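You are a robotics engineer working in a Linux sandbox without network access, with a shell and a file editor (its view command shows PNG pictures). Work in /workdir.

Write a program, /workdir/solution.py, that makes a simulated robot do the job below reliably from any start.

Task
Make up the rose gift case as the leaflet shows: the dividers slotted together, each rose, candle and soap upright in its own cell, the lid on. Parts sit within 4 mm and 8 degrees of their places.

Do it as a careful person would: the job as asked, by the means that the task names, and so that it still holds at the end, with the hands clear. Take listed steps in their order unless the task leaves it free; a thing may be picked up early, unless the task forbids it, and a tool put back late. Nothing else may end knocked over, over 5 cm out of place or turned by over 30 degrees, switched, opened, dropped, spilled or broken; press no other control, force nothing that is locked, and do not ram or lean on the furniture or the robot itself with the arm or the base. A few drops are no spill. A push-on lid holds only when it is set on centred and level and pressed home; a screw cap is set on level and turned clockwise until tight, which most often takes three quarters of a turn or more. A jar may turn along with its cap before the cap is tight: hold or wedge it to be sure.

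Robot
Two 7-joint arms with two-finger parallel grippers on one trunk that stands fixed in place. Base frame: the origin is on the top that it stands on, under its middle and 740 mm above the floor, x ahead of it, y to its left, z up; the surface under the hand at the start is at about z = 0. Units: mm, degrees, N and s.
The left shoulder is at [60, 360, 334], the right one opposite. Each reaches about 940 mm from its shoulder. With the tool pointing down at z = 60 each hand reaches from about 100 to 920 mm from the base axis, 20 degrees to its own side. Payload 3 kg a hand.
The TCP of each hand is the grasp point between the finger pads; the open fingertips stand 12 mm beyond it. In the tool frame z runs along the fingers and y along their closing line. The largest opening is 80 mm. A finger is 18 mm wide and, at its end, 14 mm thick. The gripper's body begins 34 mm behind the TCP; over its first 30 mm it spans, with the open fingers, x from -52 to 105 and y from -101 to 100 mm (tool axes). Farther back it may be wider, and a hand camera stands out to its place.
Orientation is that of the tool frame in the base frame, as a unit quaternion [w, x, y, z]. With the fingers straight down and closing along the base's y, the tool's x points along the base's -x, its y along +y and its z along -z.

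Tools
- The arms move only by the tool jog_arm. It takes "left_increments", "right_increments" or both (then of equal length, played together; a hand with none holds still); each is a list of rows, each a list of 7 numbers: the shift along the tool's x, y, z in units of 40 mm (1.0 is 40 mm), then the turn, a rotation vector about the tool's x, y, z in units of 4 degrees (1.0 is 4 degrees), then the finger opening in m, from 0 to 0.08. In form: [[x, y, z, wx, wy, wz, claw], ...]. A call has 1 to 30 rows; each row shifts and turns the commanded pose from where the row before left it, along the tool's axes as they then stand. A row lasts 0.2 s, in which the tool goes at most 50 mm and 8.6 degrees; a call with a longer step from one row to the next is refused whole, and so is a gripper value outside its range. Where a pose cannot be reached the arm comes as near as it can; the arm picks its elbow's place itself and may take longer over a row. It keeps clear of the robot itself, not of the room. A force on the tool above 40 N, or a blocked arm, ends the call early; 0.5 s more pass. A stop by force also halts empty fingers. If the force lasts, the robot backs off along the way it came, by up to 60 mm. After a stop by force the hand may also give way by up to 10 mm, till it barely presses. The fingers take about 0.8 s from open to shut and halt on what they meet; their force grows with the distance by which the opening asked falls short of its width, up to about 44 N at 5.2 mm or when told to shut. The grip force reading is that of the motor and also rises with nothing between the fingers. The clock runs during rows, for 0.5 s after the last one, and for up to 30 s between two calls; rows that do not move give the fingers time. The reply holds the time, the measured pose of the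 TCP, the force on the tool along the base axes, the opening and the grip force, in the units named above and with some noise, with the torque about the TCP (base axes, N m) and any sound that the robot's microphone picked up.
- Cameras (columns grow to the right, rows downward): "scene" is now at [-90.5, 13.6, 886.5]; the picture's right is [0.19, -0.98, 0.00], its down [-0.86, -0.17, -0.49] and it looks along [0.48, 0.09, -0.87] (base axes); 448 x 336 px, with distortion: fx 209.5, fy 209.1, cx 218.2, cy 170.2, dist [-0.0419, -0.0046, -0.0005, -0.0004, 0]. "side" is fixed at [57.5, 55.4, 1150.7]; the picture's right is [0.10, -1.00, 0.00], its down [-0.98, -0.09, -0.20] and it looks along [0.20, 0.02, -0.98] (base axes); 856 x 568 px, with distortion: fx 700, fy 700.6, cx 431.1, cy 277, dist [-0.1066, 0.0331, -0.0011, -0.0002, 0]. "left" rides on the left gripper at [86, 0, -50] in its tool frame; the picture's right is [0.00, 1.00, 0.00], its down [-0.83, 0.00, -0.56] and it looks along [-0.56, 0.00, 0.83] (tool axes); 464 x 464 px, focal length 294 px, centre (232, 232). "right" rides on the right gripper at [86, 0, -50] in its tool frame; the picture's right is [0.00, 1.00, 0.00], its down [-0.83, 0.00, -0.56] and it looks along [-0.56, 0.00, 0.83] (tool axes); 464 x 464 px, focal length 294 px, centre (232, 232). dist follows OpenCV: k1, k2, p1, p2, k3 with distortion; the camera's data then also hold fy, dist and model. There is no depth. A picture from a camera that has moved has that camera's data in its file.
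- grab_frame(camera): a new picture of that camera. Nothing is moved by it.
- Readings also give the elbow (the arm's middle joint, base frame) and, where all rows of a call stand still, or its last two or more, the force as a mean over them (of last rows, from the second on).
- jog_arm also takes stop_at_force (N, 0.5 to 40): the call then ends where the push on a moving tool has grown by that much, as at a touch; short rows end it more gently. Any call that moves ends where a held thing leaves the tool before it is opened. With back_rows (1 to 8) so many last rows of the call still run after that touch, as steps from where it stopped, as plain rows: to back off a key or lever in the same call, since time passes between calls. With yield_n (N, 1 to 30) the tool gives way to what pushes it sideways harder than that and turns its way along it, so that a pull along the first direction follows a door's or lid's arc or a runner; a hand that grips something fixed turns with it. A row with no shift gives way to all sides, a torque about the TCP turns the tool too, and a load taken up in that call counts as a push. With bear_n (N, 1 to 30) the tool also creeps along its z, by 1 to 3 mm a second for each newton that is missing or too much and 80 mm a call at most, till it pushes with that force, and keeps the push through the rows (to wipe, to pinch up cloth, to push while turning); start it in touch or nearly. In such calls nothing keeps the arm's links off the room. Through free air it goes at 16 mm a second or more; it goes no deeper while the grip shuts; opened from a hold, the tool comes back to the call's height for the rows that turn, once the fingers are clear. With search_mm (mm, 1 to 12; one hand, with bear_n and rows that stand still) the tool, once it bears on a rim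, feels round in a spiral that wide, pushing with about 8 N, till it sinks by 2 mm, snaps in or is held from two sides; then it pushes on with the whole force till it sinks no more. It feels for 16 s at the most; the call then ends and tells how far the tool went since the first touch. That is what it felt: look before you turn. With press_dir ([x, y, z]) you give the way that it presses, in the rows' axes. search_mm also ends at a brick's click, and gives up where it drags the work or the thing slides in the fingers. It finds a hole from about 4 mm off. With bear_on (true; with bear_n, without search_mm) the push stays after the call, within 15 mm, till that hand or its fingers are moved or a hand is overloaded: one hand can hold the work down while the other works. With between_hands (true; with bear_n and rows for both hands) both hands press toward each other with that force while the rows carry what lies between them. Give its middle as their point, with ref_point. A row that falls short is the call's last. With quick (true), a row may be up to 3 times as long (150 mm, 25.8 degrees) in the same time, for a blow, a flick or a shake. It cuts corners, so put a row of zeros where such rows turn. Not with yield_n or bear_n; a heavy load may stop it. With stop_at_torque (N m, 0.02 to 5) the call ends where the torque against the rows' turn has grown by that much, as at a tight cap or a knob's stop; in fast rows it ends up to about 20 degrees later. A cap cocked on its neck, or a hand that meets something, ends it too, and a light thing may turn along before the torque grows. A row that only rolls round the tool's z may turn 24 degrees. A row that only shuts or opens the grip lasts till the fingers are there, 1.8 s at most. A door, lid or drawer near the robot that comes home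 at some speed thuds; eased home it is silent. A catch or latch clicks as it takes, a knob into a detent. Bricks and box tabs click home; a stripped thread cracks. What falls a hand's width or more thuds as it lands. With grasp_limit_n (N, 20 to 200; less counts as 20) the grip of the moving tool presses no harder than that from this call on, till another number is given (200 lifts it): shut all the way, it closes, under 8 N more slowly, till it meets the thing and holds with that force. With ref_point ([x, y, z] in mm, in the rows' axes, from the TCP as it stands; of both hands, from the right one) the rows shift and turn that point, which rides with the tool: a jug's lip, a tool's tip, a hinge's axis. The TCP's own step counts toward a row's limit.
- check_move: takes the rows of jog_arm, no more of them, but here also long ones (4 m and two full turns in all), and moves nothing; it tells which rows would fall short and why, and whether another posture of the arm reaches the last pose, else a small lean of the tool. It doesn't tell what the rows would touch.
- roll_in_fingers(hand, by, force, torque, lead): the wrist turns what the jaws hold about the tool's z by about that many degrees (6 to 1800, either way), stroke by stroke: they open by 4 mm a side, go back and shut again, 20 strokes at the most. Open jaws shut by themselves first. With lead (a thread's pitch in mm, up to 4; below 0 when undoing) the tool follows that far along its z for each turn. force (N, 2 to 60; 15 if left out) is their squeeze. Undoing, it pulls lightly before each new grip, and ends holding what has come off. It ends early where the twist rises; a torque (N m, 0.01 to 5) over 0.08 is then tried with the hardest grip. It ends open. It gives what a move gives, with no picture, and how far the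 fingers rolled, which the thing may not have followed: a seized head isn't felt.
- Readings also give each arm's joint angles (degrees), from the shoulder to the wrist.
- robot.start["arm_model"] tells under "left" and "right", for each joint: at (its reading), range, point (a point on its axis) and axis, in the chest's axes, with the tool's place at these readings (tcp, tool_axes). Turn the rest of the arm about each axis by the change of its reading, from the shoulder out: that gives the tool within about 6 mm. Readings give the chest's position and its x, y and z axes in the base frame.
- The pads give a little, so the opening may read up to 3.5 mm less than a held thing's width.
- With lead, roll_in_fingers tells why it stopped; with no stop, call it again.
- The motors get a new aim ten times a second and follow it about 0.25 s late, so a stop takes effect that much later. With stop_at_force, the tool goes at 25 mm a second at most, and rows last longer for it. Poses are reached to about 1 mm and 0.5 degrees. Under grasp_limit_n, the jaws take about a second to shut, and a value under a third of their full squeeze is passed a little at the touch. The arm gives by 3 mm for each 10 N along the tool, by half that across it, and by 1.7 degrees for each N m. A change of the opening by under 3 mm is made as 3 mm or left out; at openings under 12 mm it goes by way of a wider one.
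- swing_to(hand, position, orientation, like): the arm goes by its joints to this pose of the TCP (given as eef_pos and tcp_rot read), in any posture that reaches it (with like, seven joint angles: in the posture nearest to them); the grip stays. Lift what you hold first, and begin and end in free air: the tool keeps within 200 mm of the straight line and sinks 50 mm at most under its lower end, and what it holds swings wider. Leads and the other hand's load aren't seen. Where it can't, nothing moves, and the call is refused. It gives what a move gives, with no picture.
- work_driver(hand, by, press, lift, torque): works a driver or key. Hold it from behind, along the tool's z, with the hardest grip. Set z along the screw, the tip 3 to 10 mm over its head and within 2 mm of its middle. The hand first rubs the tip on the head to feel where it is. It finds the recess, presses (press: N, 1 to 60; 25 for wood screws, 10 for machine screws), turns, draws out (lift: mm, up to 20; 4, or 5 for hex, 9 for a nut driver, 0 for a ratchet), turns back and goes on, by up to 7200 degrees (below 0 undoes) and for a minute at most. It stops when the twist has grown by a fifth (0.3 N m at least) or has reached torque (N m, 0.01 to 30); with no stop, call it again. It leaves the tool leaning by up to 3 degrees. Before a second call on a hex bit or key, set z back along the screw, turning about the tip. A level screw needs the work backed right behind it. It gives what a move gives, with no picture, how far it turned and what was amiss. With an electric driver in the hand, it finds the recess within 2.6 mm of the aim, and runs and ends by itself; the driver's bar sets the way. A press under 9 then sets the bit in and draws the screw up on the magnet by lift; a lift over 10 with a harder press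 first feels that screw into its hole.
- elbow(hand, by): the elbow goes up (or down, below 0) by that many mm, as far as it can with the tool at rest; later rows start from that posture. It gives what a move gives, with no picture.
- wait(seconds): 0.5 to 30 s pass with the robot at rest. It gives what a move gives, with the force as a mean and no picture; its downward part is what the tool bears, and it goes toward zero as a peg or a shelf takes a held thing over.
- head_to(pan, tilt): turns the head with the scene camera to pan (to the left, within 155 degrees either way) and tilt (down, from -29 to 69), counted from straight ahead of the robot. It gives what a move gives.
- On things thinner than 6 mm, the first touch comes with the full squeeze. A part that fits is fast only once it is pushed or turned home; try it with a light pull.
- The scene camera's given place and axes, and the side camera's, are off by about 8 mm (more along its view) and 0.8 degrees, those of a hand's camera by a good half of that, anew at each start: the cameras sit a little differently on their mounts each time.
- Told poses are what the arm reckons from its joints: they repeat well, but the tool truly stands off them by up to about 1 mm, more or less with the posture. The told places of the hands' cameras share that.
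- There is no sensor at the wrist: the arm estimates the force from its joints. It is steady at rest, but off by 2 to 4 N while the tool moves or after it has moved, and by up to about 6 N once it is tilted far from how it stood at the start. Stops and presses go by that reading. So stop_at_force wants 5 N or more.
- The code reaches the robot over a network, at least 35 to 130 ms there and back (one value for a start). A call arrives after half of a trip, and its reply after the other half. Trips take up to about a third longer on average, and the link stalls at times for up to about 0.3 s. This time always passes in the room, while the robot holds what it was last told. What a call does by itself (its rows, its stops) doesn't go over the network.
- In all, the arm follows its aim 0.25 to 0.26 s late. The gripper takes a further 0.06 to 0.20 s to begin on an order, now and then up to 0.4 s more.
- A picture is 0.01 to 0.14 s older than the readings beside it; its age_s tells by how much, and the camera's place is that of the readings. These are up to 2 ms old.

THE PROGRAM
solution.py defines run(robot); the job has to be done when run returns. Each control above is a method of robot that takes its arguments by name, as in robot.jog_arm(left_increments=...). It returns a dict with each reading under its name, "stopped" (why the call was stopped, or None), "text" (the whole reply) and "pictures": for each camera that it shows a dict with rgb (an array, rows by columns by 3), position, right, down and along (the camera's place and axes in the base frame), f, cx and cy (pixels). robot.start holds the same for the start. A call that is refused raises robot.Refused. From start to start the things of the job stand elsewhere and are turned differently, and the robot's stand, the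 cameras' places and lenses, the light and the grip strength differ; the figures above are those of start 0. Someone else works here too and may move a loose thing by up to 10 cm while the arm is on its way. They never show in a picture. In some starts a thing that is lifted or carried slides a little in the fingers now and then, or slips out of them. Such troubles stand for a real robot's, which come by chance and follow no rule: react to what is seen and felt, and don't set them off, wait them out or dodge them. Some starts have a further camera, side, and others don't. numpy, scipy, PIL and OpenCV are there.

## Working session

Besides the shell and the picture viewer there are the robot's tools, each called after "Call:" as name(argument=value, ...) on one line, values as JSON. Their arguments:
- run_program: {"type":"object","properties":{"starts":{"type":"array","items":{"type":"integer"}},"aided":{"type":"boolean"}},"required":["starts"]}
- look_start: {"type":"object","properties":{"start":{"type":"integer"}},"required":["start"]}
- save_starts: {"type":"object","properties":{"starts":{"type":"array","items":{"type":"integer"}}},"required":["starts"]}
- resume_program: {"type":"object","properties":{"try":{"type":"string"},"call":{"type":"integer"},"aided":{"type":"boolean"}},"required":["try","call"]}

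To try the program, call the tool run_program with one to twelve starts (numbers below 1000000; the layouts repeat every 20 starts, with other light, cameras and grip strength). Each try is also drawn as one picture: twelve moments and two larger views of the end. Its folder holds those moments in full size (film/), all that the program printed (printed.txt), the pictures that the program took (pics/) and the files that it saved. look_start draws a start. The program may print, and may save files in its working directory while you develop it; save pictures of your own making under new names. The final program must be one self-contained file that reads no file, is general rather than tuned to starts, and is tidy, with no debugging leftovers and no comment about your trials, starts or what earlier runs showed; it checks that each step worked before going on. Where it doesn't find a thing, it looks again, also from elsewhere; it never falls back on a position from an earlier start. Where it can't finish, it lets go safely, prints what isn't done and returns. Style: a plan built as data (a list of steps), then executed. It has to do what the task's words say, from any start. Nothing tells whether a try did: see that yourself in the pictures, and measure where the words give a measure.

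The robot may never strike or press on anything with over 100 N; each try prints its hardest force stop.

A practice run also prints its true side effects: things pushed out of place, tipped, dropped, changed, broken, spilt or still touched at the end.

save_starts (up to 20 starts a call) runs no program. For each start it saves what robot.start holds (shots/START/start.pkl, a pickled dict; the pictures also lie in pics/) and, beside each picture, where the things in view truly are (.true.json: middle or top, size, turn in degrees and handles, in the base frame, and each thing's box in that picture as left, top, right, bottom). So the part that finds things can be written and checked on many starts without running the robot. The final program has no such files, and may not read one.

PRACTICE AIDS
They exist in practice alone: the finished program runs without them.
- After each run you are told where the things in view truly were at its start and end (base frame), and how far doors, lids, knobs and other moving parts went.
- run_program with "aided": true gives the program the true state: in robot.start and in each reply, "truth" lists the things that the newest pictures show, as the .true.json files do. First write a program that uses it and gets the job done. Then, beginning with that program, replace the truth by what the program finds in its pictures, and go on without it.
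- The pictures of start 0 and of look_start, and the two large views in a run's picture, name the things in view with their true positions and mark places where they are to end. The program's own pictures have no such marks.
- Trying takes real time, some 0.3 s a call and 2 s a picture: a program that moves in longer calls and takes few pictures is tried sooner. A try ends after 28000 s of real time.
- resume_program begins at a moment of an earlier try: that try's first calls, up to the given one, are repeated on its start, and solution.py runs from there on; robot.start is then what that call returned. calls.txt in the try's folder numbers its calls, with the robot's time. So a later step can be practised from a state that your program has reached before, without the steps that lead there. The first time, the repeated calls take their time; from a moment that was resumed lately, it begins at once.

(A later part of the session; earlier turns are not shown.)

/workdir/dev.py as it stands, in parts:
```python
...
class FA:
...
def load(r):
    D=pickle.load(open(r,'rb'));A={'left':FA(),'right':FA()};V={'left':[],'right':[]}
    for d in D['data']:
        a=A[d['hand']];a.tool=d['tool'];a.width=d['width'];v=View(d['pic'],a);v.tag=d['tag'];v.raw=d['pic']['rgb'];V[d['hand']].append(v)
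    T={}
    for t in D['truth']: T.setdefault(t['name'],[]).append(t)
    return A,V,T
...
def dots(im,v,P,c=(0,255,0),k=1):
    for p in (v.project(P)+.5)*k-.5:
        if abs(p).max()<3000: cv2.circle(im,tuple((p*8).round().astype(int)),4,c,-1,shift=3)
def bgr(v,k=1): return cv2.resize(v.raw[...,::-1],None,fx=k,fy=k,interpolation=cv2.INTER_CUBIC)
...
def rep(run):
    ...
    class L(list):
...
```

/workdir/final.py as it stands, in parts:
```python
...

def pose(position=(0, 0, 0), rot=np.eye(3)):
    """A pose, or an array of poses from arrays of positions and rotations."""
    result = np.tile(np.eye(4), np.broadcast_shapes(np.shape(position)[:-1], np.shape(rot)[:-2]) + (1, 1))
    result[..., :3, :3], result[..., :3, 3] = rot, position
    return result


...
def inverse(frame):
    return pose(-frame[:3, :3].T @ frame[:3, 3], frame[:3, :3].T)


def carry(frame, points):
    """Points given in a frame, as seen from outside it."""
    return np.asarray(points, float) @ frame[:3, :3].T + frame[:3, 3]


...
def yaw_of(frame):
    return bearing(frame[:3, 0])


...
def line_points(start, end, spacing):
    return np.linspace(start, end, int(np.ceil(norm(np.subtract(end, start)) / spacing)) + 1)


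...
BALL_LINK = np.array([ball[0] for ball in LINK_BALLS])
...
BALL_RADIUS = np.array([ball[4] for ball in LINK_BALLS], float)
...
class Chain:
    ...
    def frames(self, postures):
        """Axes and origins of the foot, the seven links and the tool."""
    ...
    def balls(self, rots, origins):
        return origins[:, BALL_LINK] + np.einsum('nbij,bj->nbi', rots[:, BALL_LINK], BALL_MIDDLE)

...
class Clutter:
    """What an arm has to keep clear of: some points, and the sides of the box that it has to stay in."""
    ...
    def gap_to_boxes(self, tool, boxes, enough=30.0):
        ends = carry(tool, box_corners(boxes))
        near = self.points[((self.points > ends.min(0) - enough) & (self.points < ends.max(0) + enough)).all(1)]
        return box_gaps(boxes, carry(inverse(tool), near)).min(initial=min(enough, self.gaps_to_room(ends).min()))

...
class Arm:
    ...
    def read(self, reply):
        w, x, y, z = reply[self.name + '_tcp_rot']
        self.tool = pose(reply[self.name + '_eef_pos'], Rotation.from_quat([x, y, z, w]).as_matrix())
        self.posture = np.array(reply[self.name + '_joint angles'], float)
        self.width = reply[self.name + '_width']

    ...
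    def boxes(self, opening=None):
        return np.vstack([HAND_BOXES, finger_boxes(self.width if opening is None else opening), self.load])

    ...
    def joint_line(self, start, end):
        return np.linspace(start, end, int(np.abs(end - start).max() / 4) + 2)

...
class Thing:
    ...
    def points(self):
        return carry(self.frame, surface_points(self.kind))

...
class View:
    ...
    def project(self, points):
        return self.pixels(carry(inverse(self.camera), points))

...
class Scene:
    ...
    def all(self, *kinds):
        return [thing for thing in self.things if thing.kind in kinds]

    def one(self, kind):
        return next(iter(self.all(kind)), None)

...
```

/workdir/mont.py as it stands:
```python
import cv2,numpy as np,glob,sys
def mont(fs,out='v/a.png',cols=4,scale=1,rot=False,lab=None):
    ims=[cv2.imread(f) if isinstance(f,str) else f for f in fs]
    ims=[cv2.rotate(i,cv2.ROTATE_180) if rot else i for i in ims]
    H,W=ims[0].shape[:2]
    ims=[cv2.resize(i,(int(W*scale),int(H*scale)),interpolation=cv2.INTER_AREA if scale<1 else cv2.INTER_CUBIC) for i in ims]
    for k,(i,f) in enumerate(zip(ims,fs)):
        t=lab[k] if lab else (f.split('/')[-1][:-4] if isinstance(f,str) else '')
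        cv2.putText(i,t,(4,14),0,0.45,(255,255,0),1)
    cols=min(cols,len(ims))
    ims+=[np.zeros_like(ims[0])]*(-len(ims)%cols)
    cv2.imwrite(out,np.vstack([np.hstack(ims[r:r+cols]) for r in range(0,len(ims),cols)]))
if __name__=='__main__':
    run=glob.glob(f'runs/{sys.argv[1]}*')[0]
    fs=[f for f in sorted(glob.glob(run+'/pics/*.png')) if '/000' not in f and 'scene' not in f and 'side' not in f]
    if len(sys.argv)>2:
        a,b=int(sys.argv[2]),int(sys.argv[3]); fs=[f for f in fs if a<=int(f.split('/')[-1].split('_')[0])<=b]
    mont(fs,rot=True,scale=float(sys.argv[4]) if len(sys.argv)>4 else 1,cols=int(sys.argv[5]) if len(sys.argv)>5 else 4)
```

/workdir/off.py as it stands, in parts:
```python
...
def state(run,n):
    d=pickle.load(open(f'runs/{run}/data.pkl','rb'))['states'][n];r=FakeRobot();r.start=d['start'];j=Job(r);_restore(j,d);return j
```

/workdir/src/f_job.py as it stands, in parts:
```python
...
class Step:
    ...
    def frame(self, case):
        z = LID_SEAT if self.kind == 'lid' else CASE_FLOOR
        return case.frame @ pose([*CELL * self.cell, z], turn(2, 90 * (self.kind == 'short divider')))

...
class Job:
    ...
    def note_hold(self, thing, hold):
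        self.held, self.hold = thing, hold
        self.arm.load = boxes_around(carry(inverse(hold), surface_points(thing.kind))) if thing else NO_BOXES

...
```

View /workdir/v/b.png

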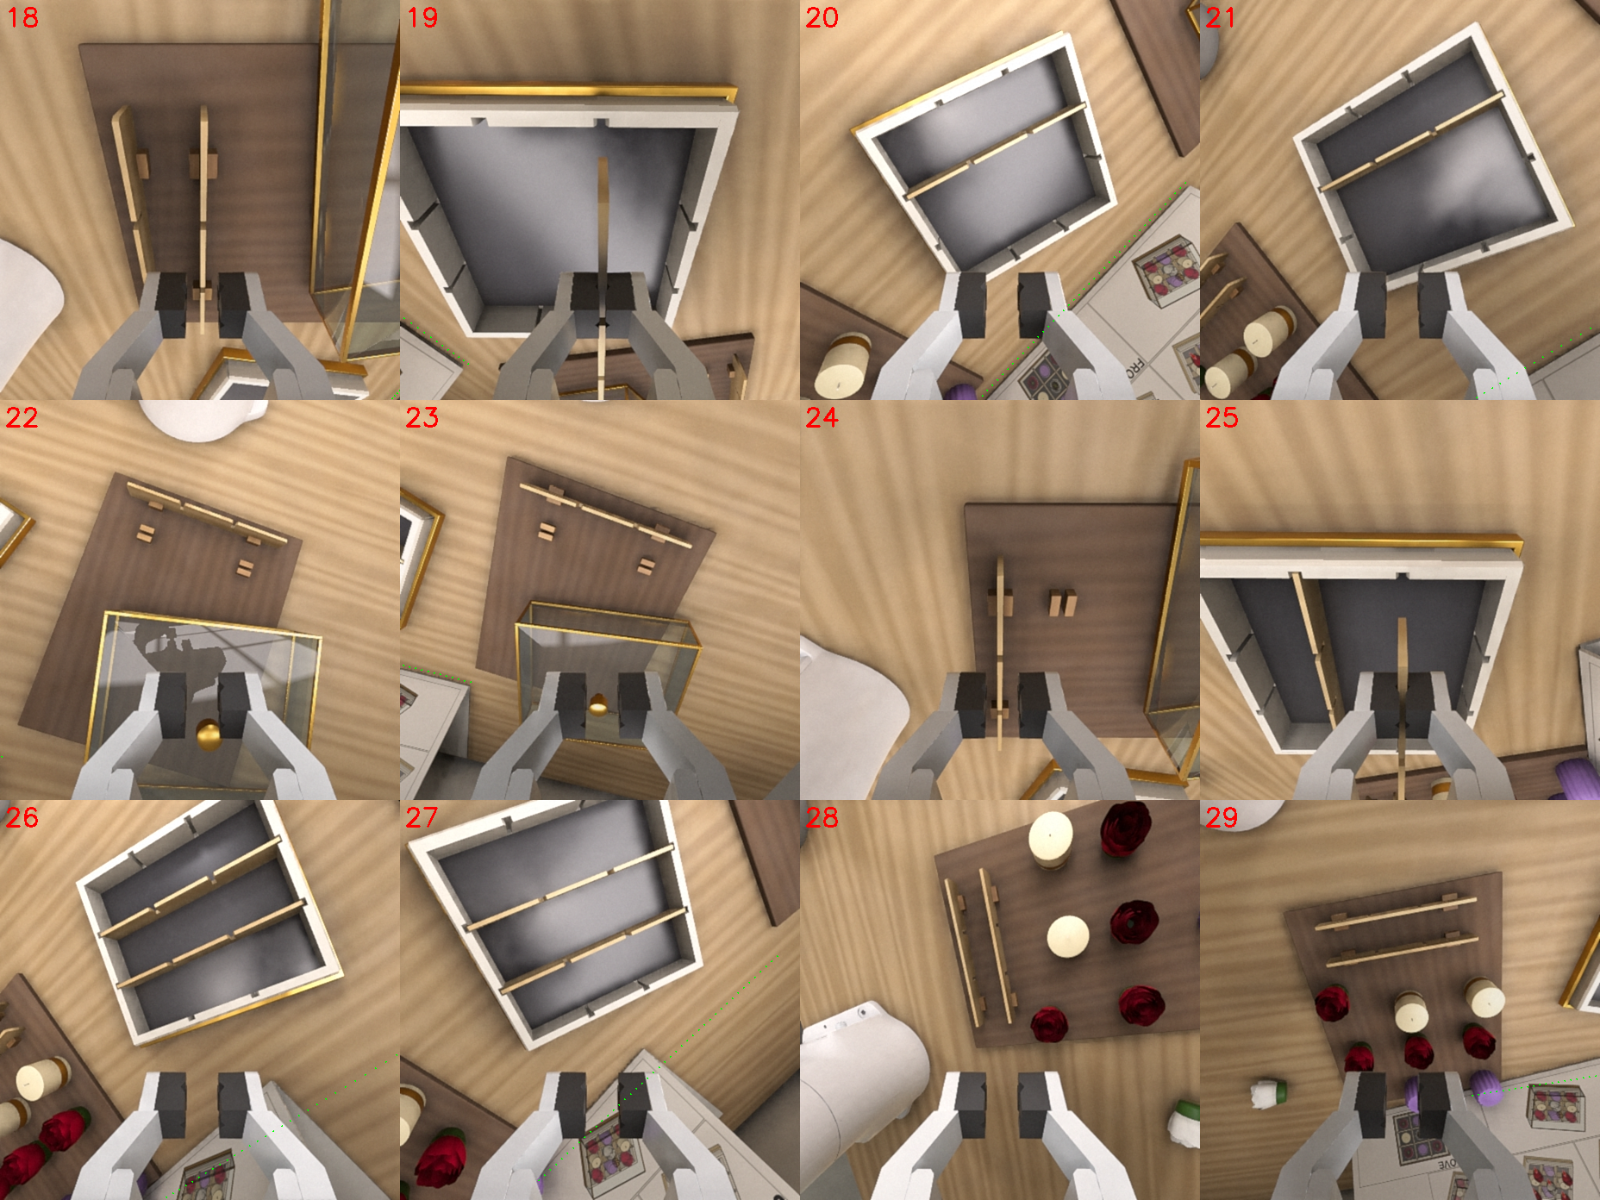

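View /workdir/v/a.png

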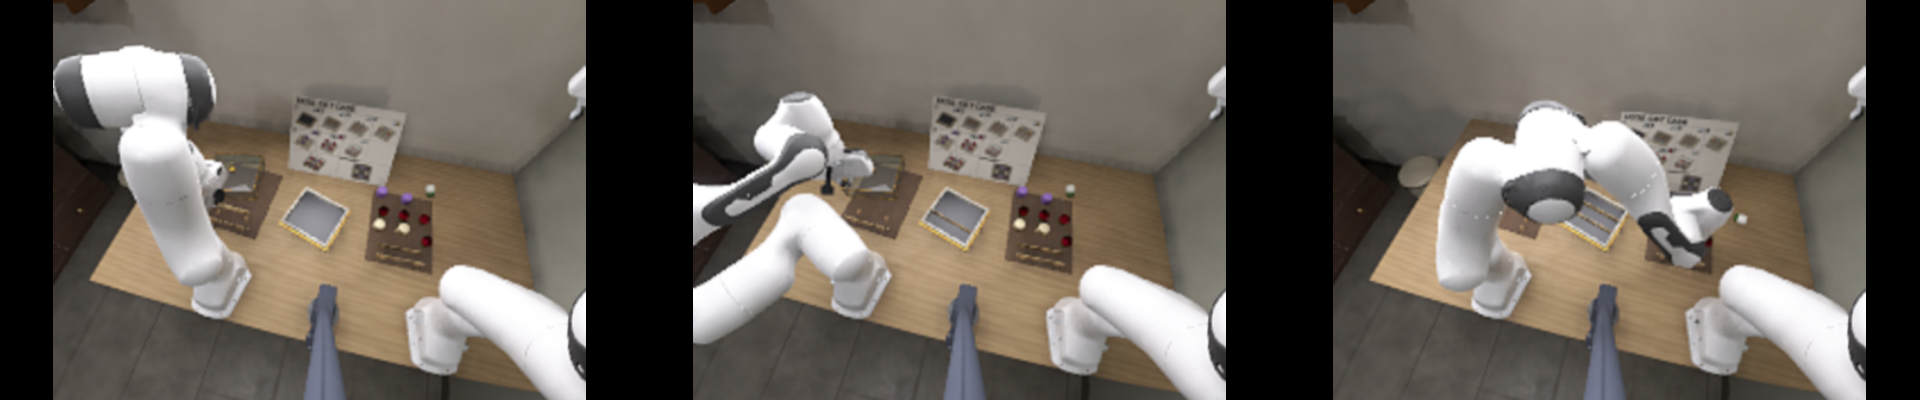

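```bash
cd /workdir; cat off.py; cat src/a_geom.py | sed -n 95,273p
```

```text
exec(open('dev.py').read());exec(open('src/f_job.py').read())
def SNAP(*a): pass
_z=open('src/z_dev.py').read();exec(_z[_z.index('_ARM ='):_z.index('def MARK')])
class FakeRobot:
    class Refused(Exception): pass
def state(run,n):
    d=pickle.load(open(f'runs/{run}/data.pkl','rb'))['states'][n];r=FakeRobot();r.start=d['start'];j=Job(r);_restore(j,d);return j
    return bearing(frame[:3, 0])


def tilt_of(frame):
    return np.degrees(np.arccos(np.clip(frame[2, 2], -1, 1)))


def wrap(degrees, period=360):
    return (degrees + period / 2) % period - period / 2


def pointing_down(yaw, pitch=0.0):
    """The tool pointing down, its camera facing `yaw`; a pitch above 0 raises the camera's side."""
    return turn(2, yaw) @ np.diag([-1.0, 1.0, -1.0]) @ turn(1, pitch)


def facing(eye, target, yaw):
    """The tool's pose with its camera at `eye`, turned toward `yaw`, and `target` in sight clear of the fingers."""
    sight = unit(np.subtract(target, eye))
    across = turn(2, yaw)[:, 1]
    across = unit(across - (across @ sight) * sight)
    rot = np.c_[np.cross(across, sight), across, sight] @ turn(1, 24)
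    return pose(eye - rot @ CAMERA, rot)


def line_points(start, end, spacing):
    return np.linspace(start, end, int(np.ceil(norm(np.subtract(end, start)) / spacing)) + 1)


def corners(half, z=0.0):
    """The corners of a level rectangle, counter-clockwise."""
    return np.array([(half[0] * i, half[1] * j, z) for i, j in ((1, -1), (1, 1), (-1, 1), (-1, -1))], float)


def ring_points(half, z, spacing):
    ends = corners(half, z)
    return np.vstack([line_points(ends[k - 1], ends[k], spacing)[1:] for k in range(4)])


def sheet_points(half, z, spacing):
    xs, ys = (line_points([-h], [h], spacing)[:, 0] for h in half)
    return np.array([(x, y, z) for x in xs for y in ys])


def as_balls(points, radius=0.0):
    points = np.atleast_2d(points)
    return np.c_[points, np.broadcast_to(radius, len(points))]


def box_gaps(boxes, points):
    """The distance of each point from the nearest of some boxes, given by their opposite corners."""
    excess = np.abs(points[..., None, :] - boxes.mean(1)) - (boxes[:, 1] - boxes[:, 0]) / 2
    return (norm(np.maximum(excess, 0)) + np.minimum(excess.max(-1), 0)).min(-1)


def boxes_around(points, size=60.0):
    """Boxes of at most about that size that together hold some points."""
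    cells = np.unique((points - points.min(0)) // size, axis=0, return_inverse=True)[1].ravel()
    return np.array([(points[cells == k].min(0), points[cells == k].max(0)) for k in range(cells.max() + 1)])


def box_corners(boxes):
    picks = np.array(list(product((0, 1), repeat=3)))
    return np.asarray(boxes)[:, picks, np.arange(3)].reshape(-1, 3)


# ---------------------------------------------------------------- the shape of the robot

LINKS = [(0, 0, 0), (0, 0, -90), (0, 316, 90), (82.5, 0, 90), (-82.5, 384, -90), (0, 0, 90), (88, 0, 90)]
WRIST_TO_TCP = 207.0
LINK_BALLS = [  # link (0 is the foot, seen from the shoulder), middle in that link, radius
    (0, 0, 0, -314, 72), (0, 0, 0, -260, 63), (0, 0, 0, -205, 57), (0, -75, 0, -285, 75),
    (1, 0, -75, 0, 58), (1, 0, -30, 0, 60), (1, 0, -35, -65, 60), (1, 0, -10, -120, 58), (1, 0, 0, -165, 56),
    (2, 0, 0, 30, 60), (2, 0, 0, 75, 58), (2, 0, -65, 35, 60), (2, 0, -120, 10, 58), (2, 0, -170, 0, 56),
    (3, 0, 0, -100, 57), (3, 25, 20, -55, 55), (3, 82, 62, 0, 53), (3, 82, 20, 0, 53),
    (4, 0, 0, 20, 53), (4, 0, 0, 62, 53), (4, -45, 45, 25, 55), (4, -82, 95, 0, 57),
    (5, 0, 0, -225, 56), (5, 0, 35, -180, 48), (5, 0, 70, -130, 38), (5, 0, 85, -75, 40),
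    (5, 0, 82, 0, 50), (5, 0, 35, 0, 48),
    (6, 0, 0, 10, 48), (6, 45, 10, 0, 48), (6, 88, 38, 0, 46), (6, 88, -10, 0, 46),
    (7, 0, 0, 75, 46),
]
BALL_LINK = np.array([ball[0] for ball in LINK_BALLS])
BALL_MIDDLE = np.array([ball[1:4] for ball in LINK_BALLS], float)
BALL_RADIUS = np.array([ball[4] for ball in LINK_BALLS], float)
HAND_BOXES = np.array([  # body, camera and back plate, by opposite corners in the tool frame
    ((-24, -98, -50), (24, 98, -34)), ((-30, -102, -60), (30, 102, -42)), ((-33, -103, -135), (33, 103, -60)),
    ((33, -20, -105), (115, 20, -52)), ((-52, -25, -90), (-33, 25, -46))], float)
FINGERTIP = 12.0
MAST = as_balls(line_points((0, 0, 0), (-90, 0, 900), 60), 70)
COLUMNS = np.vstack([as_balls(line_points((60, y, 70), (60, y, 330), 45), 98) for y in (-360, 360)])  # barred to hands


def finger_boxes(opening):
    half = opening / 2
    one = np.array([((-9, half, -8), (9, half + 14, FINGERTIP)), ((-11, half + 3, -20), (11, half + 19, -8)),
                    ((-11, half + 8, -34), (11, half + 26, -20))], float)
    return np.vstack([one, np.sort(one * [1, -1, 1], axis=1)])


class Chain:
    """The kinematics of one arm. A posture is its seven joint readings."""

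    def __init__(self, model, chest):
        self.sign = np.sign(model['axis'][0][2])
        self.shoulder = np.add(chest, model['point'][0])
        self.low, self.high = np.array(model['range'], float).T

    def frames(self, postures):
        """Axes and origins of the foot, the seven links and the tool."""
        s = self.sign
        angles = np.atleast_2d(postures) * [s, 1, s, -1, s, -1, s] + [0, 0, 0, 0, 0, 180, 180]
        rots = [np.tile(np.eye(3), (len(angles), 1, 1))]
        origins = [np.tile(self.shoulder, (len(angles), 1))]
        for (across, along, twist), angle in zip(LINKS, angles.T):
            origins.append(origins[-1] + rots[-1] @ (turn(0, twist) @ [across, 0, along]))
            rots.append(rots[-1] @ turn(0, twist) @ turn(2, angle))
        origins.append(origins[-1] + WRIST_TO_TCP * rots[-1][:, :, 2])
        return np.stack(rots + rots[-1:], 1), np.stack(origins, 1)

    def tool(self, posture):
        rots, origins = self.frames(posture)
        return pose(origins[0, -1], rots[0, -1])

    def balls(self, rots, origins):
        return origins[:, BALL_LINK] + np.einsum('nbij,bj->nbi', rots[:, BALL_LINK], BALL_MIDDLE)

    def room_in_joints(self, postures):
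        return np.minimum(postures - self.low, self.high - postures).min(-1)

    def postures(self, tool, step=5.0):
        """All postures that reach a pose, with the last joint taken in steps."""
        s = self.sign
        last = np.arange(self.low[6] + 3, self.high[6] - 2, step)
        rot6 = tool[:3, :3] @ turn(2, -s * last - 180) @ turn(0, -90)
        wrist = tool[:3, 3] - WRIST_TO_TCP * tool[:3, 2] - LINKS[6][0] * rot6[:, :, 0]
        back6 = np.einsum('nji,nj->ni', rot6, self.shoulder - wrist)
        bend, upper, fore = LINKS[3][0], LINKS[2][1], LINKS[4][1]
        a, b = np.hypot(bend, upper), np.hypot(bend, fore)
        cosine = (a * a + b * b - norm(back6) ** 2) / (2 * a * b)
        q4 = np.degrees(np.arccos(np.clip(cosine, -1, 1)) - np.pi
                        - np.arctan2(bend, upper) - np.arctan2(bend, fore))
        back4 = turn(2, -q4) @ np.array([-bend, -upper, 0]) - [-bend, fore, 0]
        sine = back6[:, 2] / back4[:, 0]
        valid = (np.abs(cosine) < 1) & (np.abs(sine) < 1)
        first = np.degrees(np.arcsin(np.clip(sine, -1, 1)))
        found = []
        for q5, side in product((first, 180 - first), (1, -1)):
            q6 = np.degrees(np.arctan2(back4[:, 1], back4[:, 0] * np.cos(np.radians(q5)))
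                            - np.arctan2(back6[:, 1], back6[:, 0]))
            forearm = turn(0, 90) @ turn(2, q4) @ turn(0, -90) @ turn(2, q5) @ turn(0, 90) @ turn(2, q6)
            rot3 = rot6 @ forearm.transpose(0, 2, 1)
            q1 = np.degrees(np.arctan2(side * rot3[:, 1, 2], side * rot3[:, 0, 2]))
            q2 = np.degrees(side * np.arccos(np.clip(rot3[:, 2, 2], -1, 1)))
            q3 = np.degrees(np.arctan2(side * rot3[:, 2, 1], -side * rot3[:, 2, 0]))
            found.append(np.stack([s * q1, q2, s * q3, -q4, s * wrap(q5), wrap(110 - q6) + 70, last], 1)[valid])
        found = np.vstack(found)
        return found[self.room_in_joints(found) > 2]

    def follow(self, posture, tools):
        """The postures along a list of nearby poses, each by the least change; None if one is out of reach."""
        signs = np.array([self.sign, 1, self.sign, -1, self.sign, -1, self.sign])
        posture, result = np.array(posture, float), []
        for tool in tools:
            for _ in range(8):
                rots, origins = (each[0] for each in self.frames(posture))
                error = np.r_[(tool[:3, 3] - origins[-1]) / 300,
                              cv2.Rodrigues(tool[:3, :3] @ rots[-1].T)[0].ravel()]
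                if norm(error) < 2e-3:
                    break
                axes = rots[1:8, :, 2] * signs[:, None]
                jacobian = np.c_[np.cross(axes, origins[-1] - origins[1:8]) / 300, axes].T
                room = np.minimum(posture - self.low, self.high - posture)
                weighted = jacobian * np.clip(room / 15, 0.02, 1)
                change = weighted.T @ np.linalg.solve(weighted @ jacobian.T + 1e-4 * np.eye(6), error)
                posture = np.clip(posture + np.degrees(change), self.low + 1, self.high - 1)
            else:
                return None
            result.append(posture)
        return np.array(result)
```

```bash
cd /workdir; cat > t75.py <<'E'
exec(open('off.py').read())
j=state('030_start59',1);arm=j.arms[1];L=j.scene.one('leaflet');cl=Clutter(L.points(),np.array([(-4000,-4000,-500),(4000,4000,4000)]))
Q={122:[-151,80,123,170,-46,91,35],123:[-110,30,124,133,78,37,30],124:[-100,12,78,156,142,-10,75],125:[-99,9,72,160,152,-19,86],135:[-93,7,63,159,161,-18,73],136:[-87,3,63,160,143,-13,63],137:[-64,-4,47,159,117,-3,37],138:[-38,-12,32,158,85,8,9],139:[17,-14,16,159,7,35,-82],140:[14,4,17,160,-4,17,-73]}
ks=list(Q)
for a,b in zip(ks,ks[1:]):
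    line=arm.joint_line(np.array(Q[a],float),np.array(Q[b],float));rots,org=arm.chain.frames(line);mid=arm.chain.balls(rots,org)
    g=(cl.tree.query(mid)[0]-BALL_RADIUS);h=[cl.gap_to_boxes(pose(o,r),arm.boxes(12),200) for o,r in zip(org[:,-1],rots[:,-1])]
    k=g.min(1).argmin()
    print(a,b,'link gap %.0f'%g.min(),'link',BALL_LINK[g[k].argmin()],mid[k,g[k].argmin()],'at',k,len(line),'hand gap %.0f'%min(h),np.argmin(h),org[np.argmin(h),-1],'maxdq',abs(line[-1]-line[0]).max())
E
python3 t75.py; sed -n 120,141p runs/030_start59/calls.txt; cat runs/030_start59/printed.txt | head -40
```

```text
122 123 link gap 234 link 7 [537.55 314.06 501.07] at 32 33 hand gap 195 32 [592.35 196.03 478.96] maxdq 124.0
123 124 link gap 185 link 7 [525.23 375.6  398.01] at 4 18 hand gap 89 5 [604.5  305.84 326.31] maxdq 64.0
124 125 link gap 302 link 5 [333.39 396.26 314.36] at 0 4 hand gap 200 0 [320.39 496.89  97.51] maxdq 11.0
125 135 link gap 309 link 5 [334.67 425.92 305.13] at 4 5 hand gap 200 0 [232.71 489.08  96.37] maxdq 13.0
135 136 link gap 309 link 5 [330.12 419.16 303.6 ] at 1 6 hand gap 200 0 [234.54 487.5   96.57] maxdq 18.0
136 137 link gap 314 link 5 [310.35 398.1  297.88] at 0 8 hand gap 200 0 [259.28 524.32 100.96] maxdq 26.0
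137 138 link gap 298 link 7 [400.14 478.46 317.77] at 9 10 hand gap 200 0 [354.04 553.05 137.03] maxdq 32.0
138 139 link gap 194 link 7 [440.11 290.55 324.03] at 13 24 hand gap 113 16 [444.07 220.   193.9 ] maxdq 91.0
139 140 link gap 196 link 7 [379.33 160.79 221.88] at 5 6 hand gap 106 5 [377.78 161.72  89.89] maxdq 18.0
120 159.4 s wait
121 159.5 s grab_frame
122 163.7 s jog_arm
123 169.1 s swing_to
124 172.2 s swing_to
125 173.2 s swing_to
126 173.3 s check_move
127 174.3 s wait
128 174.4 s grab_frame
129 174.5 s check_move
130 176.1 s jog_arm
131 179.2 s jog_arm
132 180.0 s jog_arm
133 181.4 s jog_arm
134 182.3 s jog_arm
135 183.7 s jog_arm
136 189.1 s swing_to
137 191.0 s swing_to
138 193.3 s swing_to
139 196.9 s swing_to
140 198.2 s swing_to
141 198.2 s check_move
soap at (0, 1): the right arm stopped in row 4 (right hand): the held thing left the tool; the commanded pose is now the measured one
soap at (0, 1): the right arm stopped (right hand): the force on the tool passed its limit at 40 N (the readings are from after the stop); the commanded pose is now the measured one
soap at (0, 1): the right arm stopped (right hand): the force on the tool passed its limit at 40 N (the readings are from after the stop); the commanded pose is now the measured one
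soap at (0, 1): the right arm stopped (right hand): the force on the tool passed its limit at 45 N (the readings are from after the stop); the commanded pose is now the measured one
soap at (0, 1): the right arm fell short by 6 mm and 2 degrees
soap at (0, 1): the right arm stopped (right hand): the force on the tool passed its limit at 40 N (the readings are from after the stop); the commanded pose is now the measured one
soap at (0, 1): the right arm stopped in row 5 (right hand): the force on the tool passed its limit at 40 N (the readings are from after the stop); the commanded pose is now the measured one
The gift case is made up.
```

```bash
cd /workdir; cat > t75.py <<'E'
exec(open('off.py').read())
j=state('030_start59',1);arm=j.arms[1];L=j.scene.one('leaflet');cl=Clutter(L.points(),np.array([(-4000,-4000,-500),(4000,4000,4000)]))
A=rep('030_start59');kind,hold=A[25].held;j.arm=arm;j.note_hold(Thing(kind,np.eye(4)),hold)
Q={135:[-93,7,63,159,161,-18,73],136:[-87,3,63,160,143,-13,63],137:[-64,-4,47,159,117,-3,37],138:[-38,-12,32,158,85,8,9],139:[17,-14,16,159,7,35,-82],140:[14,4,17,160,-4,17,-73]}
ks=list(Q)
for a,b in zip(ks,ks[1:]):
    line=arm.joint_line(np.array(Q[a],float),np.array(Q[b],float));rots,org=arm.chain.frames(line);mid=arm.chain.balls(rots,org)
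    for o,r in zip(org[:,-1],rots[:,-1]):
        t=pose(o,r);e=carry(t@inverse(hold),[(-93,0,0),(93,0,0)])
        print(a,b,o,'gap %.0f'%cl.gap_to_boxes(t,arm.boxes(2),200),e.ravel())
E
python3 t75.py
```

```text
135 136 [234.54 487.5   96.57] gap 200 [220.93 323.3   69.11 236.76 508.63  68.95]
135 136 [237.55 495.84  96.55] gap 200 [205.37 335.39  63.08 242.49 517.52  69.73]
135 136 [241.58 503.8   97.01] gap 200 [191.34 349.41  57.76 249.27 525.66  71.  ]
135 136 [246.6  511.26  97.93] gap 200 [179.07 365.18  53.19 257.   532.94  72.71]
135 136 [252.52 518.13  99.25] gap 200 [168.72 382.49  49.44 265.58 539.25  74.81]
135 136 [259.28 524.32 100.96] gap 200 [160.49 401.1   46.56 274.88 544.52  77.25]
136 137 [259.28 524.32 100.96] gap 200 [160.49 401.1   46.56 274.88 544.52  77.25]
136 137 [270.56 532.49 103.91] gap 200 [155.54 427.28  43.89 289.24 551.1   81.15]
136 137 [282.84 539.45 107.69] gap 200 [154.38 454.69  42.77 304.3  556.02  85.81]
136 137 [295.98 545.1  112.23] gap 200 [157.2  482.76  43.27 319.87 559.2   91.16]
136 137 [309.83 549.34 117.5 ] gap 200 [164.12 510.89  45.46 335.73 560.64  97.12]
136 137 [324.24 552.11 123.42] gap 200 [175.14 538.46  49.37 351.7  560.34 103.63]
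136 137 [339.03 553.35 129.96] gap 200 [190.2  564.82  55.01 367.57 558.32 110.6 ]
136 137 [354.04 553.05 137.03] gap 200 [209.11 589.36  62.35 383.16 554.64 117.98]
137 138 [354.04 553.05 137.03] gap 200 [209.11 589.36  62.35 383.16 554.64 117.98]
137 138 [368.46 550.07 143.78] gap 200 [230.25 608.76  70.59 397.64 548.47 124.82]
137 138 [382.75 545.69 150.83] gap 200 [254.21 625.56  80.11 411.57 540.95 131.84]
137 138 [396.79 539.95 158.13] gap 200 [280.64 639.36  90.84 424.82 532.17 138.97]
137 138 [410.43 532.89 165.65] gap 200 [309.14 649.84 102.69 437.29 522.24 146.19]
137 138 [423.55 524.58 173.35] gap 200 [339.26 656.7  115.54 448.88 511.29 153.45]
137 138 [436.04 515.08 181.16] gap 200 [370.55 659.72 129.28 459.51 499.43 160.73]
137 138 [447.78 504.48 189.07] gap 200 [402.49 658.74 143.76 469.14 486.79 167.98]
137 138 [458.7  492.89 197.03] gap 200 [434.58 653.7  158.83 477.7  473.51 175.19]
137 138 [468.7  480.4  204.99] gap 200 [466.3  644.59 174.36 485.19 459.72 182.32]
138 139 [468.7  480.4  204.99] gap 200 [466.3  644.59 174.36 485.19 459.72 182.32]
138 139 [475.47 463.43 205.68] gap 200 [497.38 627.43 182.84 488.6  441.64 181.86]
138 139 [481.08 446.01 206.14] gap 190 [527.09 605.85 190.81 490.74 423.69 181.2 ]
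138 139 [485.49 428.28 206.4 ] gap 170 [554.77 580.05 198.15 491.69 405.98 180.36]
138 139 [488.7  410.36 206.44] gap 156 [579.82 550.34 204.73 491.51 388.62 179.36]
138 139 [490.69 392.36 206.27] gap 147 [601.67 517.13 210.46 490.27 371.71 178.22]
138 139 [491.49 374.41 205.91] gap 136 [619.83 480.9  215.24 488.07 355.34 176.95]
138 139 [491.11 356.62 205.35] gap 131 [633.88 442.23 219.   484.98 339.57 175.59]
138 139 [489.59 339.1  204.61] gap 119 [643.49 401.74 221.69 481.12 324.46 174.15]
138 139 [486.98 321.97 203.7 ] gap 89 [648.42 360.09 223.26 476.58 310.05 172.65]
138 139 [483.33 305.31 202.63] gap 51 [648.54 317.99 223.7  471.44 296.37 171.12]
138 139 [478.71 289.23 201.42] gap 14 [643.82 276.15 223.03 465.82 283.44 169.58]
138 139 [473.2  273.81 200.09] gap 19 [634.35 235.28 221.25 459.8  271.26 168.03]
138 139 [466.89 259.12 198.65] gap 30 [620.3  196.07 218.43 453.46 259.82 166.51]
138 139 [459.87 245.22 197.12] gap 43 [601.96 159.18 214.64 446.9  249.12 165.03]
138 139 [452.23 232.17 195.53] gap 60 [579.71 125.21 209.95 440.18 239.13 163.59]
138 139 [444.07 220.   193.9 ] gap 80 [554.01  94.69 204.48 433.38 229.82 162.22]
138 139 [435.51 208.73 192.24] gap 102 [525.4   68.08 198.35 426.57 221.15 160.94]
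138 139 [426.64 198.4  190.58] gap 118 [494.46  45.76 191.7  419.79 213.09 159.74]
138 139 [417.56 188.99 188.95] gap 124 [461.84  27.99 184.67 413.1  205.59 158.64]
138 139 [408.4  180.5  187.36] gap 131 [428.22  14.94 177.43 406.53 198.61 157.66]
138 139 [399.23 172.9  185.85] gap 138 [394.26   6.68 170.14 400.13 192.11 156.8 ]
138 139 [390.17 166.16 184.43] gap 142 [360.66   3.16 162.97 393.93 186.03 156.06]
138 139 [381.3  160.24 183.14] gap 149 [328.07   4.24 156.1  387.95 180.34 155.47]
139 140 [381.3  160.24 183.14] gap 149 [328.07   4.24 156.1  387.95 180.34 155.47]
139 140 [383.96 161.82 164.22] gap 138 [331.77   5.78 135.45 390.55 182.24 136.78]
139 140 [384.96 162.78 145.35] gap 128 [333.48   6.68 115.6  391.49 183.39 118.03]
139 140 [384.27 163.09 126.59] gap 119 [333.23   6.89  96.66 390.72 183.76  99.3 ]
139 140 [381.88 162.74 108.07] gap 112 [331.07   6.34  78.76 388.21 183.34  80.69]
139 140 [377.78 161.72  89.89] gap 106 [327.07   5.03  62.04 383.94 182.12  62.33]
```

```bash
cd /workdir; cat > t76.py <<'E'
exec(open('dev.py').read())
ims=[]
for run in ['030_start59','030_start52','030_start55']:
  A=rep(run)
  L=[t for t in A[30].things if t.kind=='leaflet'][0];print(L.frame[:3,3],yaw_of(L.frame))
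  c=[(0,-210,0),(0,210,0),(265*.55,210,265),(265*.55,-210,265)]
  P=carry(L.frame,np.vstack([line_points(c[k-1],c[k],10) for k in range(4)]))
  sc=[]
  for k in range(24):
    v=A[k];px=v.project(P);ok=((px>0)&(px<464)).all(1)&(carry(inverse(v.camera),P)[:,2]>30);sc.append((ok*P[:,2]).sum())
  for k in np.argsort(sc)[::-1][:4]:
    v=A[k];im=bgr(v);dots(im,v,P[carry(inverse(v.camera),P)[:,2]>30]);cv2.putText(im,str(k),(5,30),0,1,(0,0,255),2);ims.append(im)
cv2.imwrite('v/b.png',np.vstack([np.hstack(ims[i:i+4]) for i in range(0,len(ims),4)]))
E
python3 t76.py
```

```text
[534.  56.   0.] 0.0
[542. -40.   0.] 2.0
[526. -72.   0.] -2.0
```

View /workdir/v/b.png

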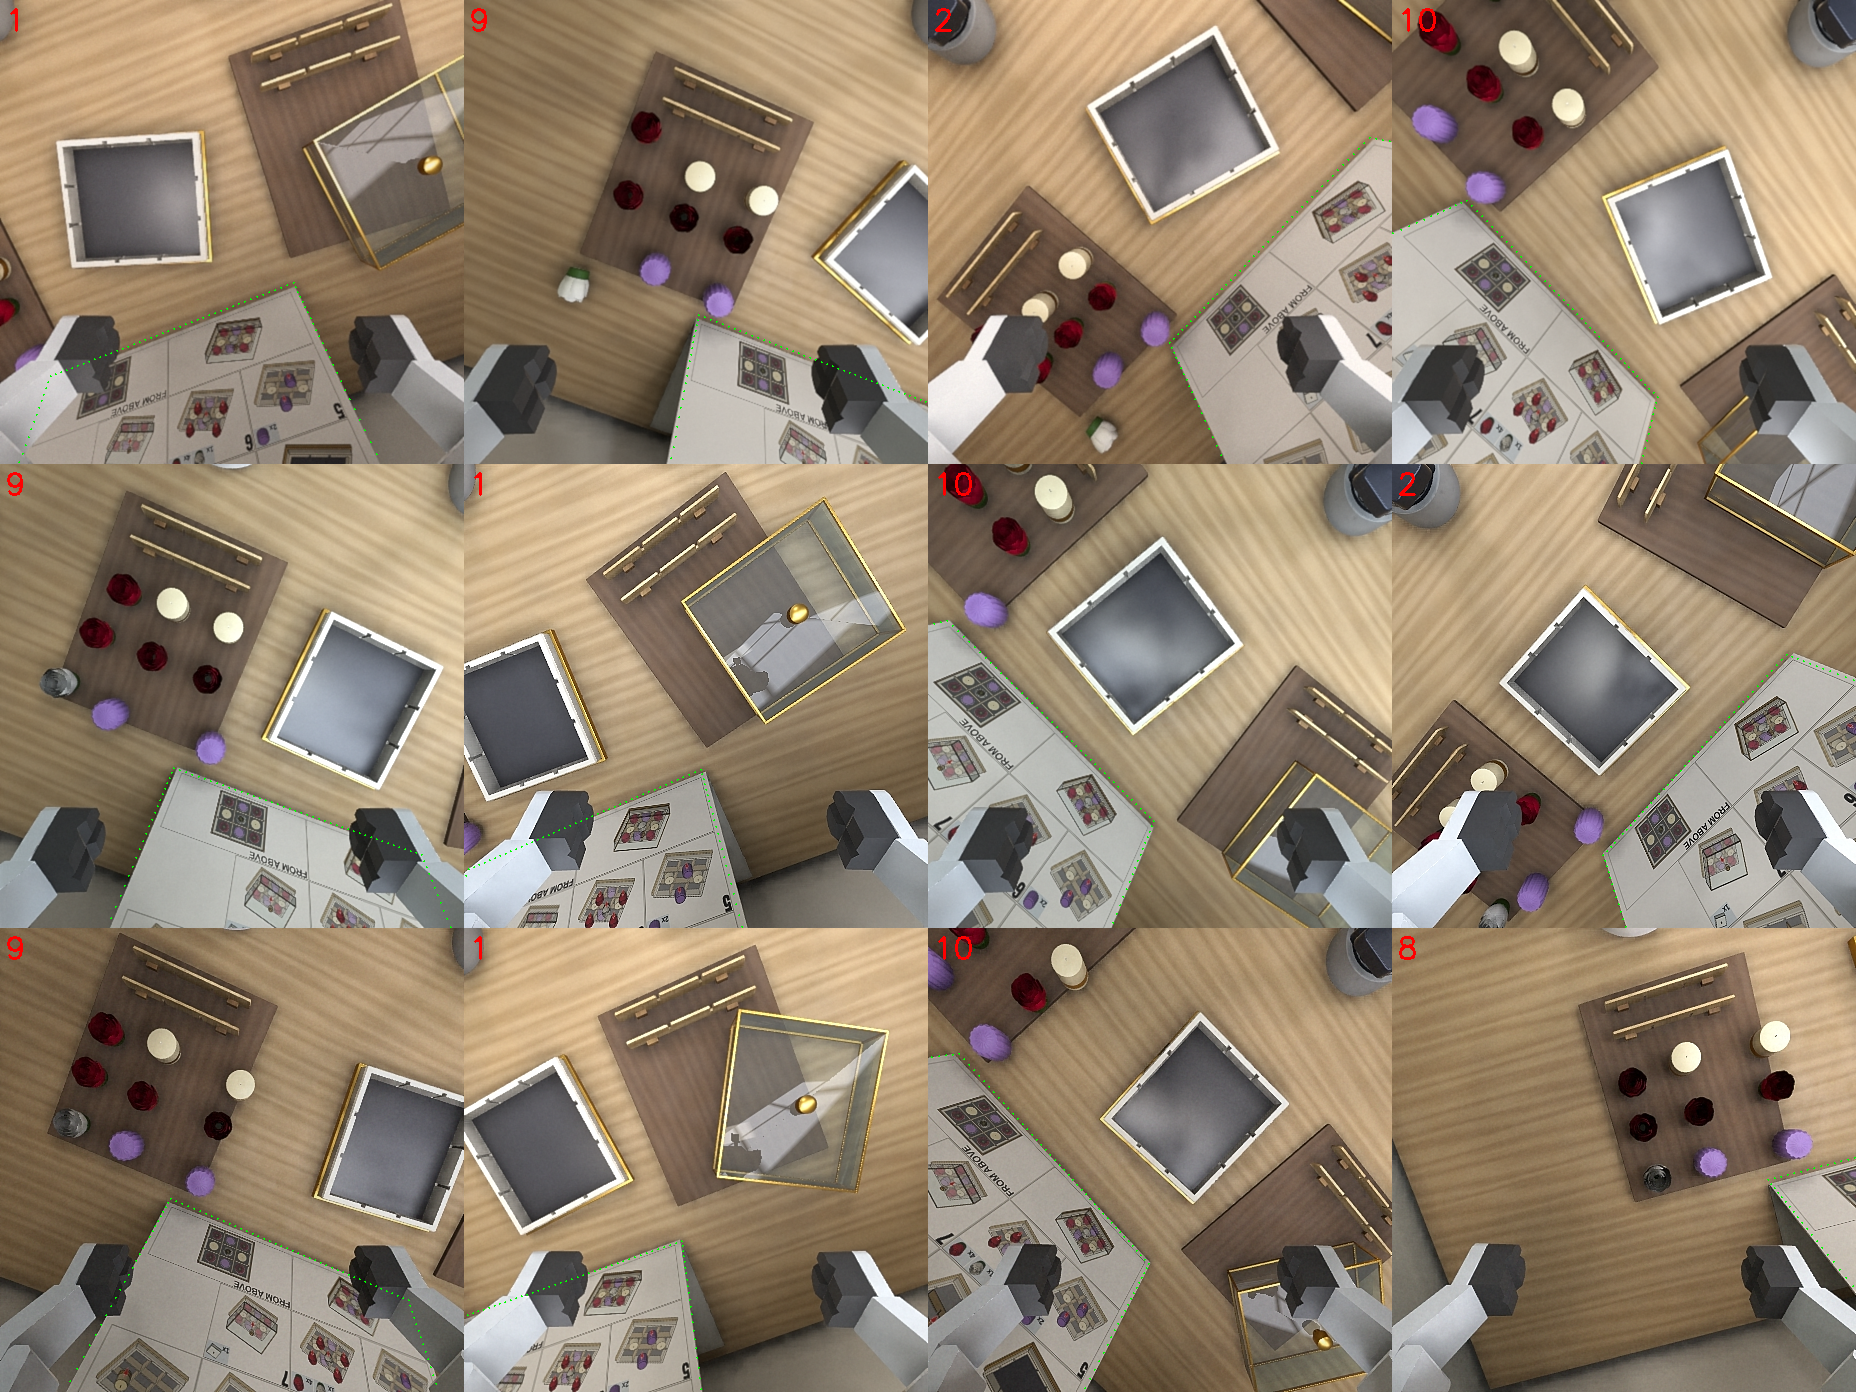

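```bash
cd /workdir; cat > t77.py <<'E'
exec(open('dev.py').read())
ims=[]
for run in ['030_start59','030_start52','030_start55','030_start53']:
  A=rep(run)
  L=[t for t in A[30].things if t.kind=='leaflet'][0];print(L.frame[:3,3],yaw_of(L.frame))
  n=int(run[-2:])%20
  S=pickle.load(open(f'shots/{n}/start.pkl','rb'));print(S['pictures'].keys())
  for cam in ('scene','side','left','right'):
    if cam not in S['pictures']: ims.append(np.zeros((464,464,3),'u1'));continue
    p=S['pictures'][cam];R=np.array([p['right'],p['down'],p['along']]);K=np.array([[p['f'],0,p['cx']],[0,p.get('fy',p['f']),p['cy']],[0,0,1]])
    im=np.ascontiguousarray(p['rgb'][...,::-1]);k=3 if cam=='scene' else 1.5 if cam=='side' else 1
    im=cv2.resize(im,None,fx=k,fy=k,interpolation=cv2.INTER_CUBIC)
    c=[(0,-210,0),(0,210,0),(265*.55,210,265),(265*.55,-210,265)]
    P=carry(L.frame,np.vstack([line_points(c[k-1],c[k],14) for k in range(4)]))
    X=(P-p['position'])@R.T;X=X[X[:,2]>20]
    if len(X):
      px=cv2.projectPoints(X,np.zeros(3),np.zeros(3),K,np.array(p.get('dist',[0]*5),float))[0][:,0]*k
      for q in px:
        if abs(q).max()<3000: cv2.circle(im,tuple(q.round().astype(int)),1,(0,255,0),-1)
      if k>1: im=cv2.getRectSubPix(im,(464,464),tuple(px.mean(0)))
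    ims.append(im)
cv2.imwrite('v/b.png',np.vstack([np.hstack(ims[i:i+4]) for i in range(0,len(ims),4)]))
E
python3 t77.py
```

```text
[534.  56.   0.] 0.0
dict_keys(['scene', 'right', 'left', 'side'])
[542. -40.   0.] 2.0
dict_keys(['scene', 'right', 'left', 'side'])
[526. -72.   0.] -2.0
dict_keys(['scene', 'right', 'left', 'side'])
[490.  12.   0.] -2.0
dict_keys(['scene', 'right', 'left', 'side'])
```

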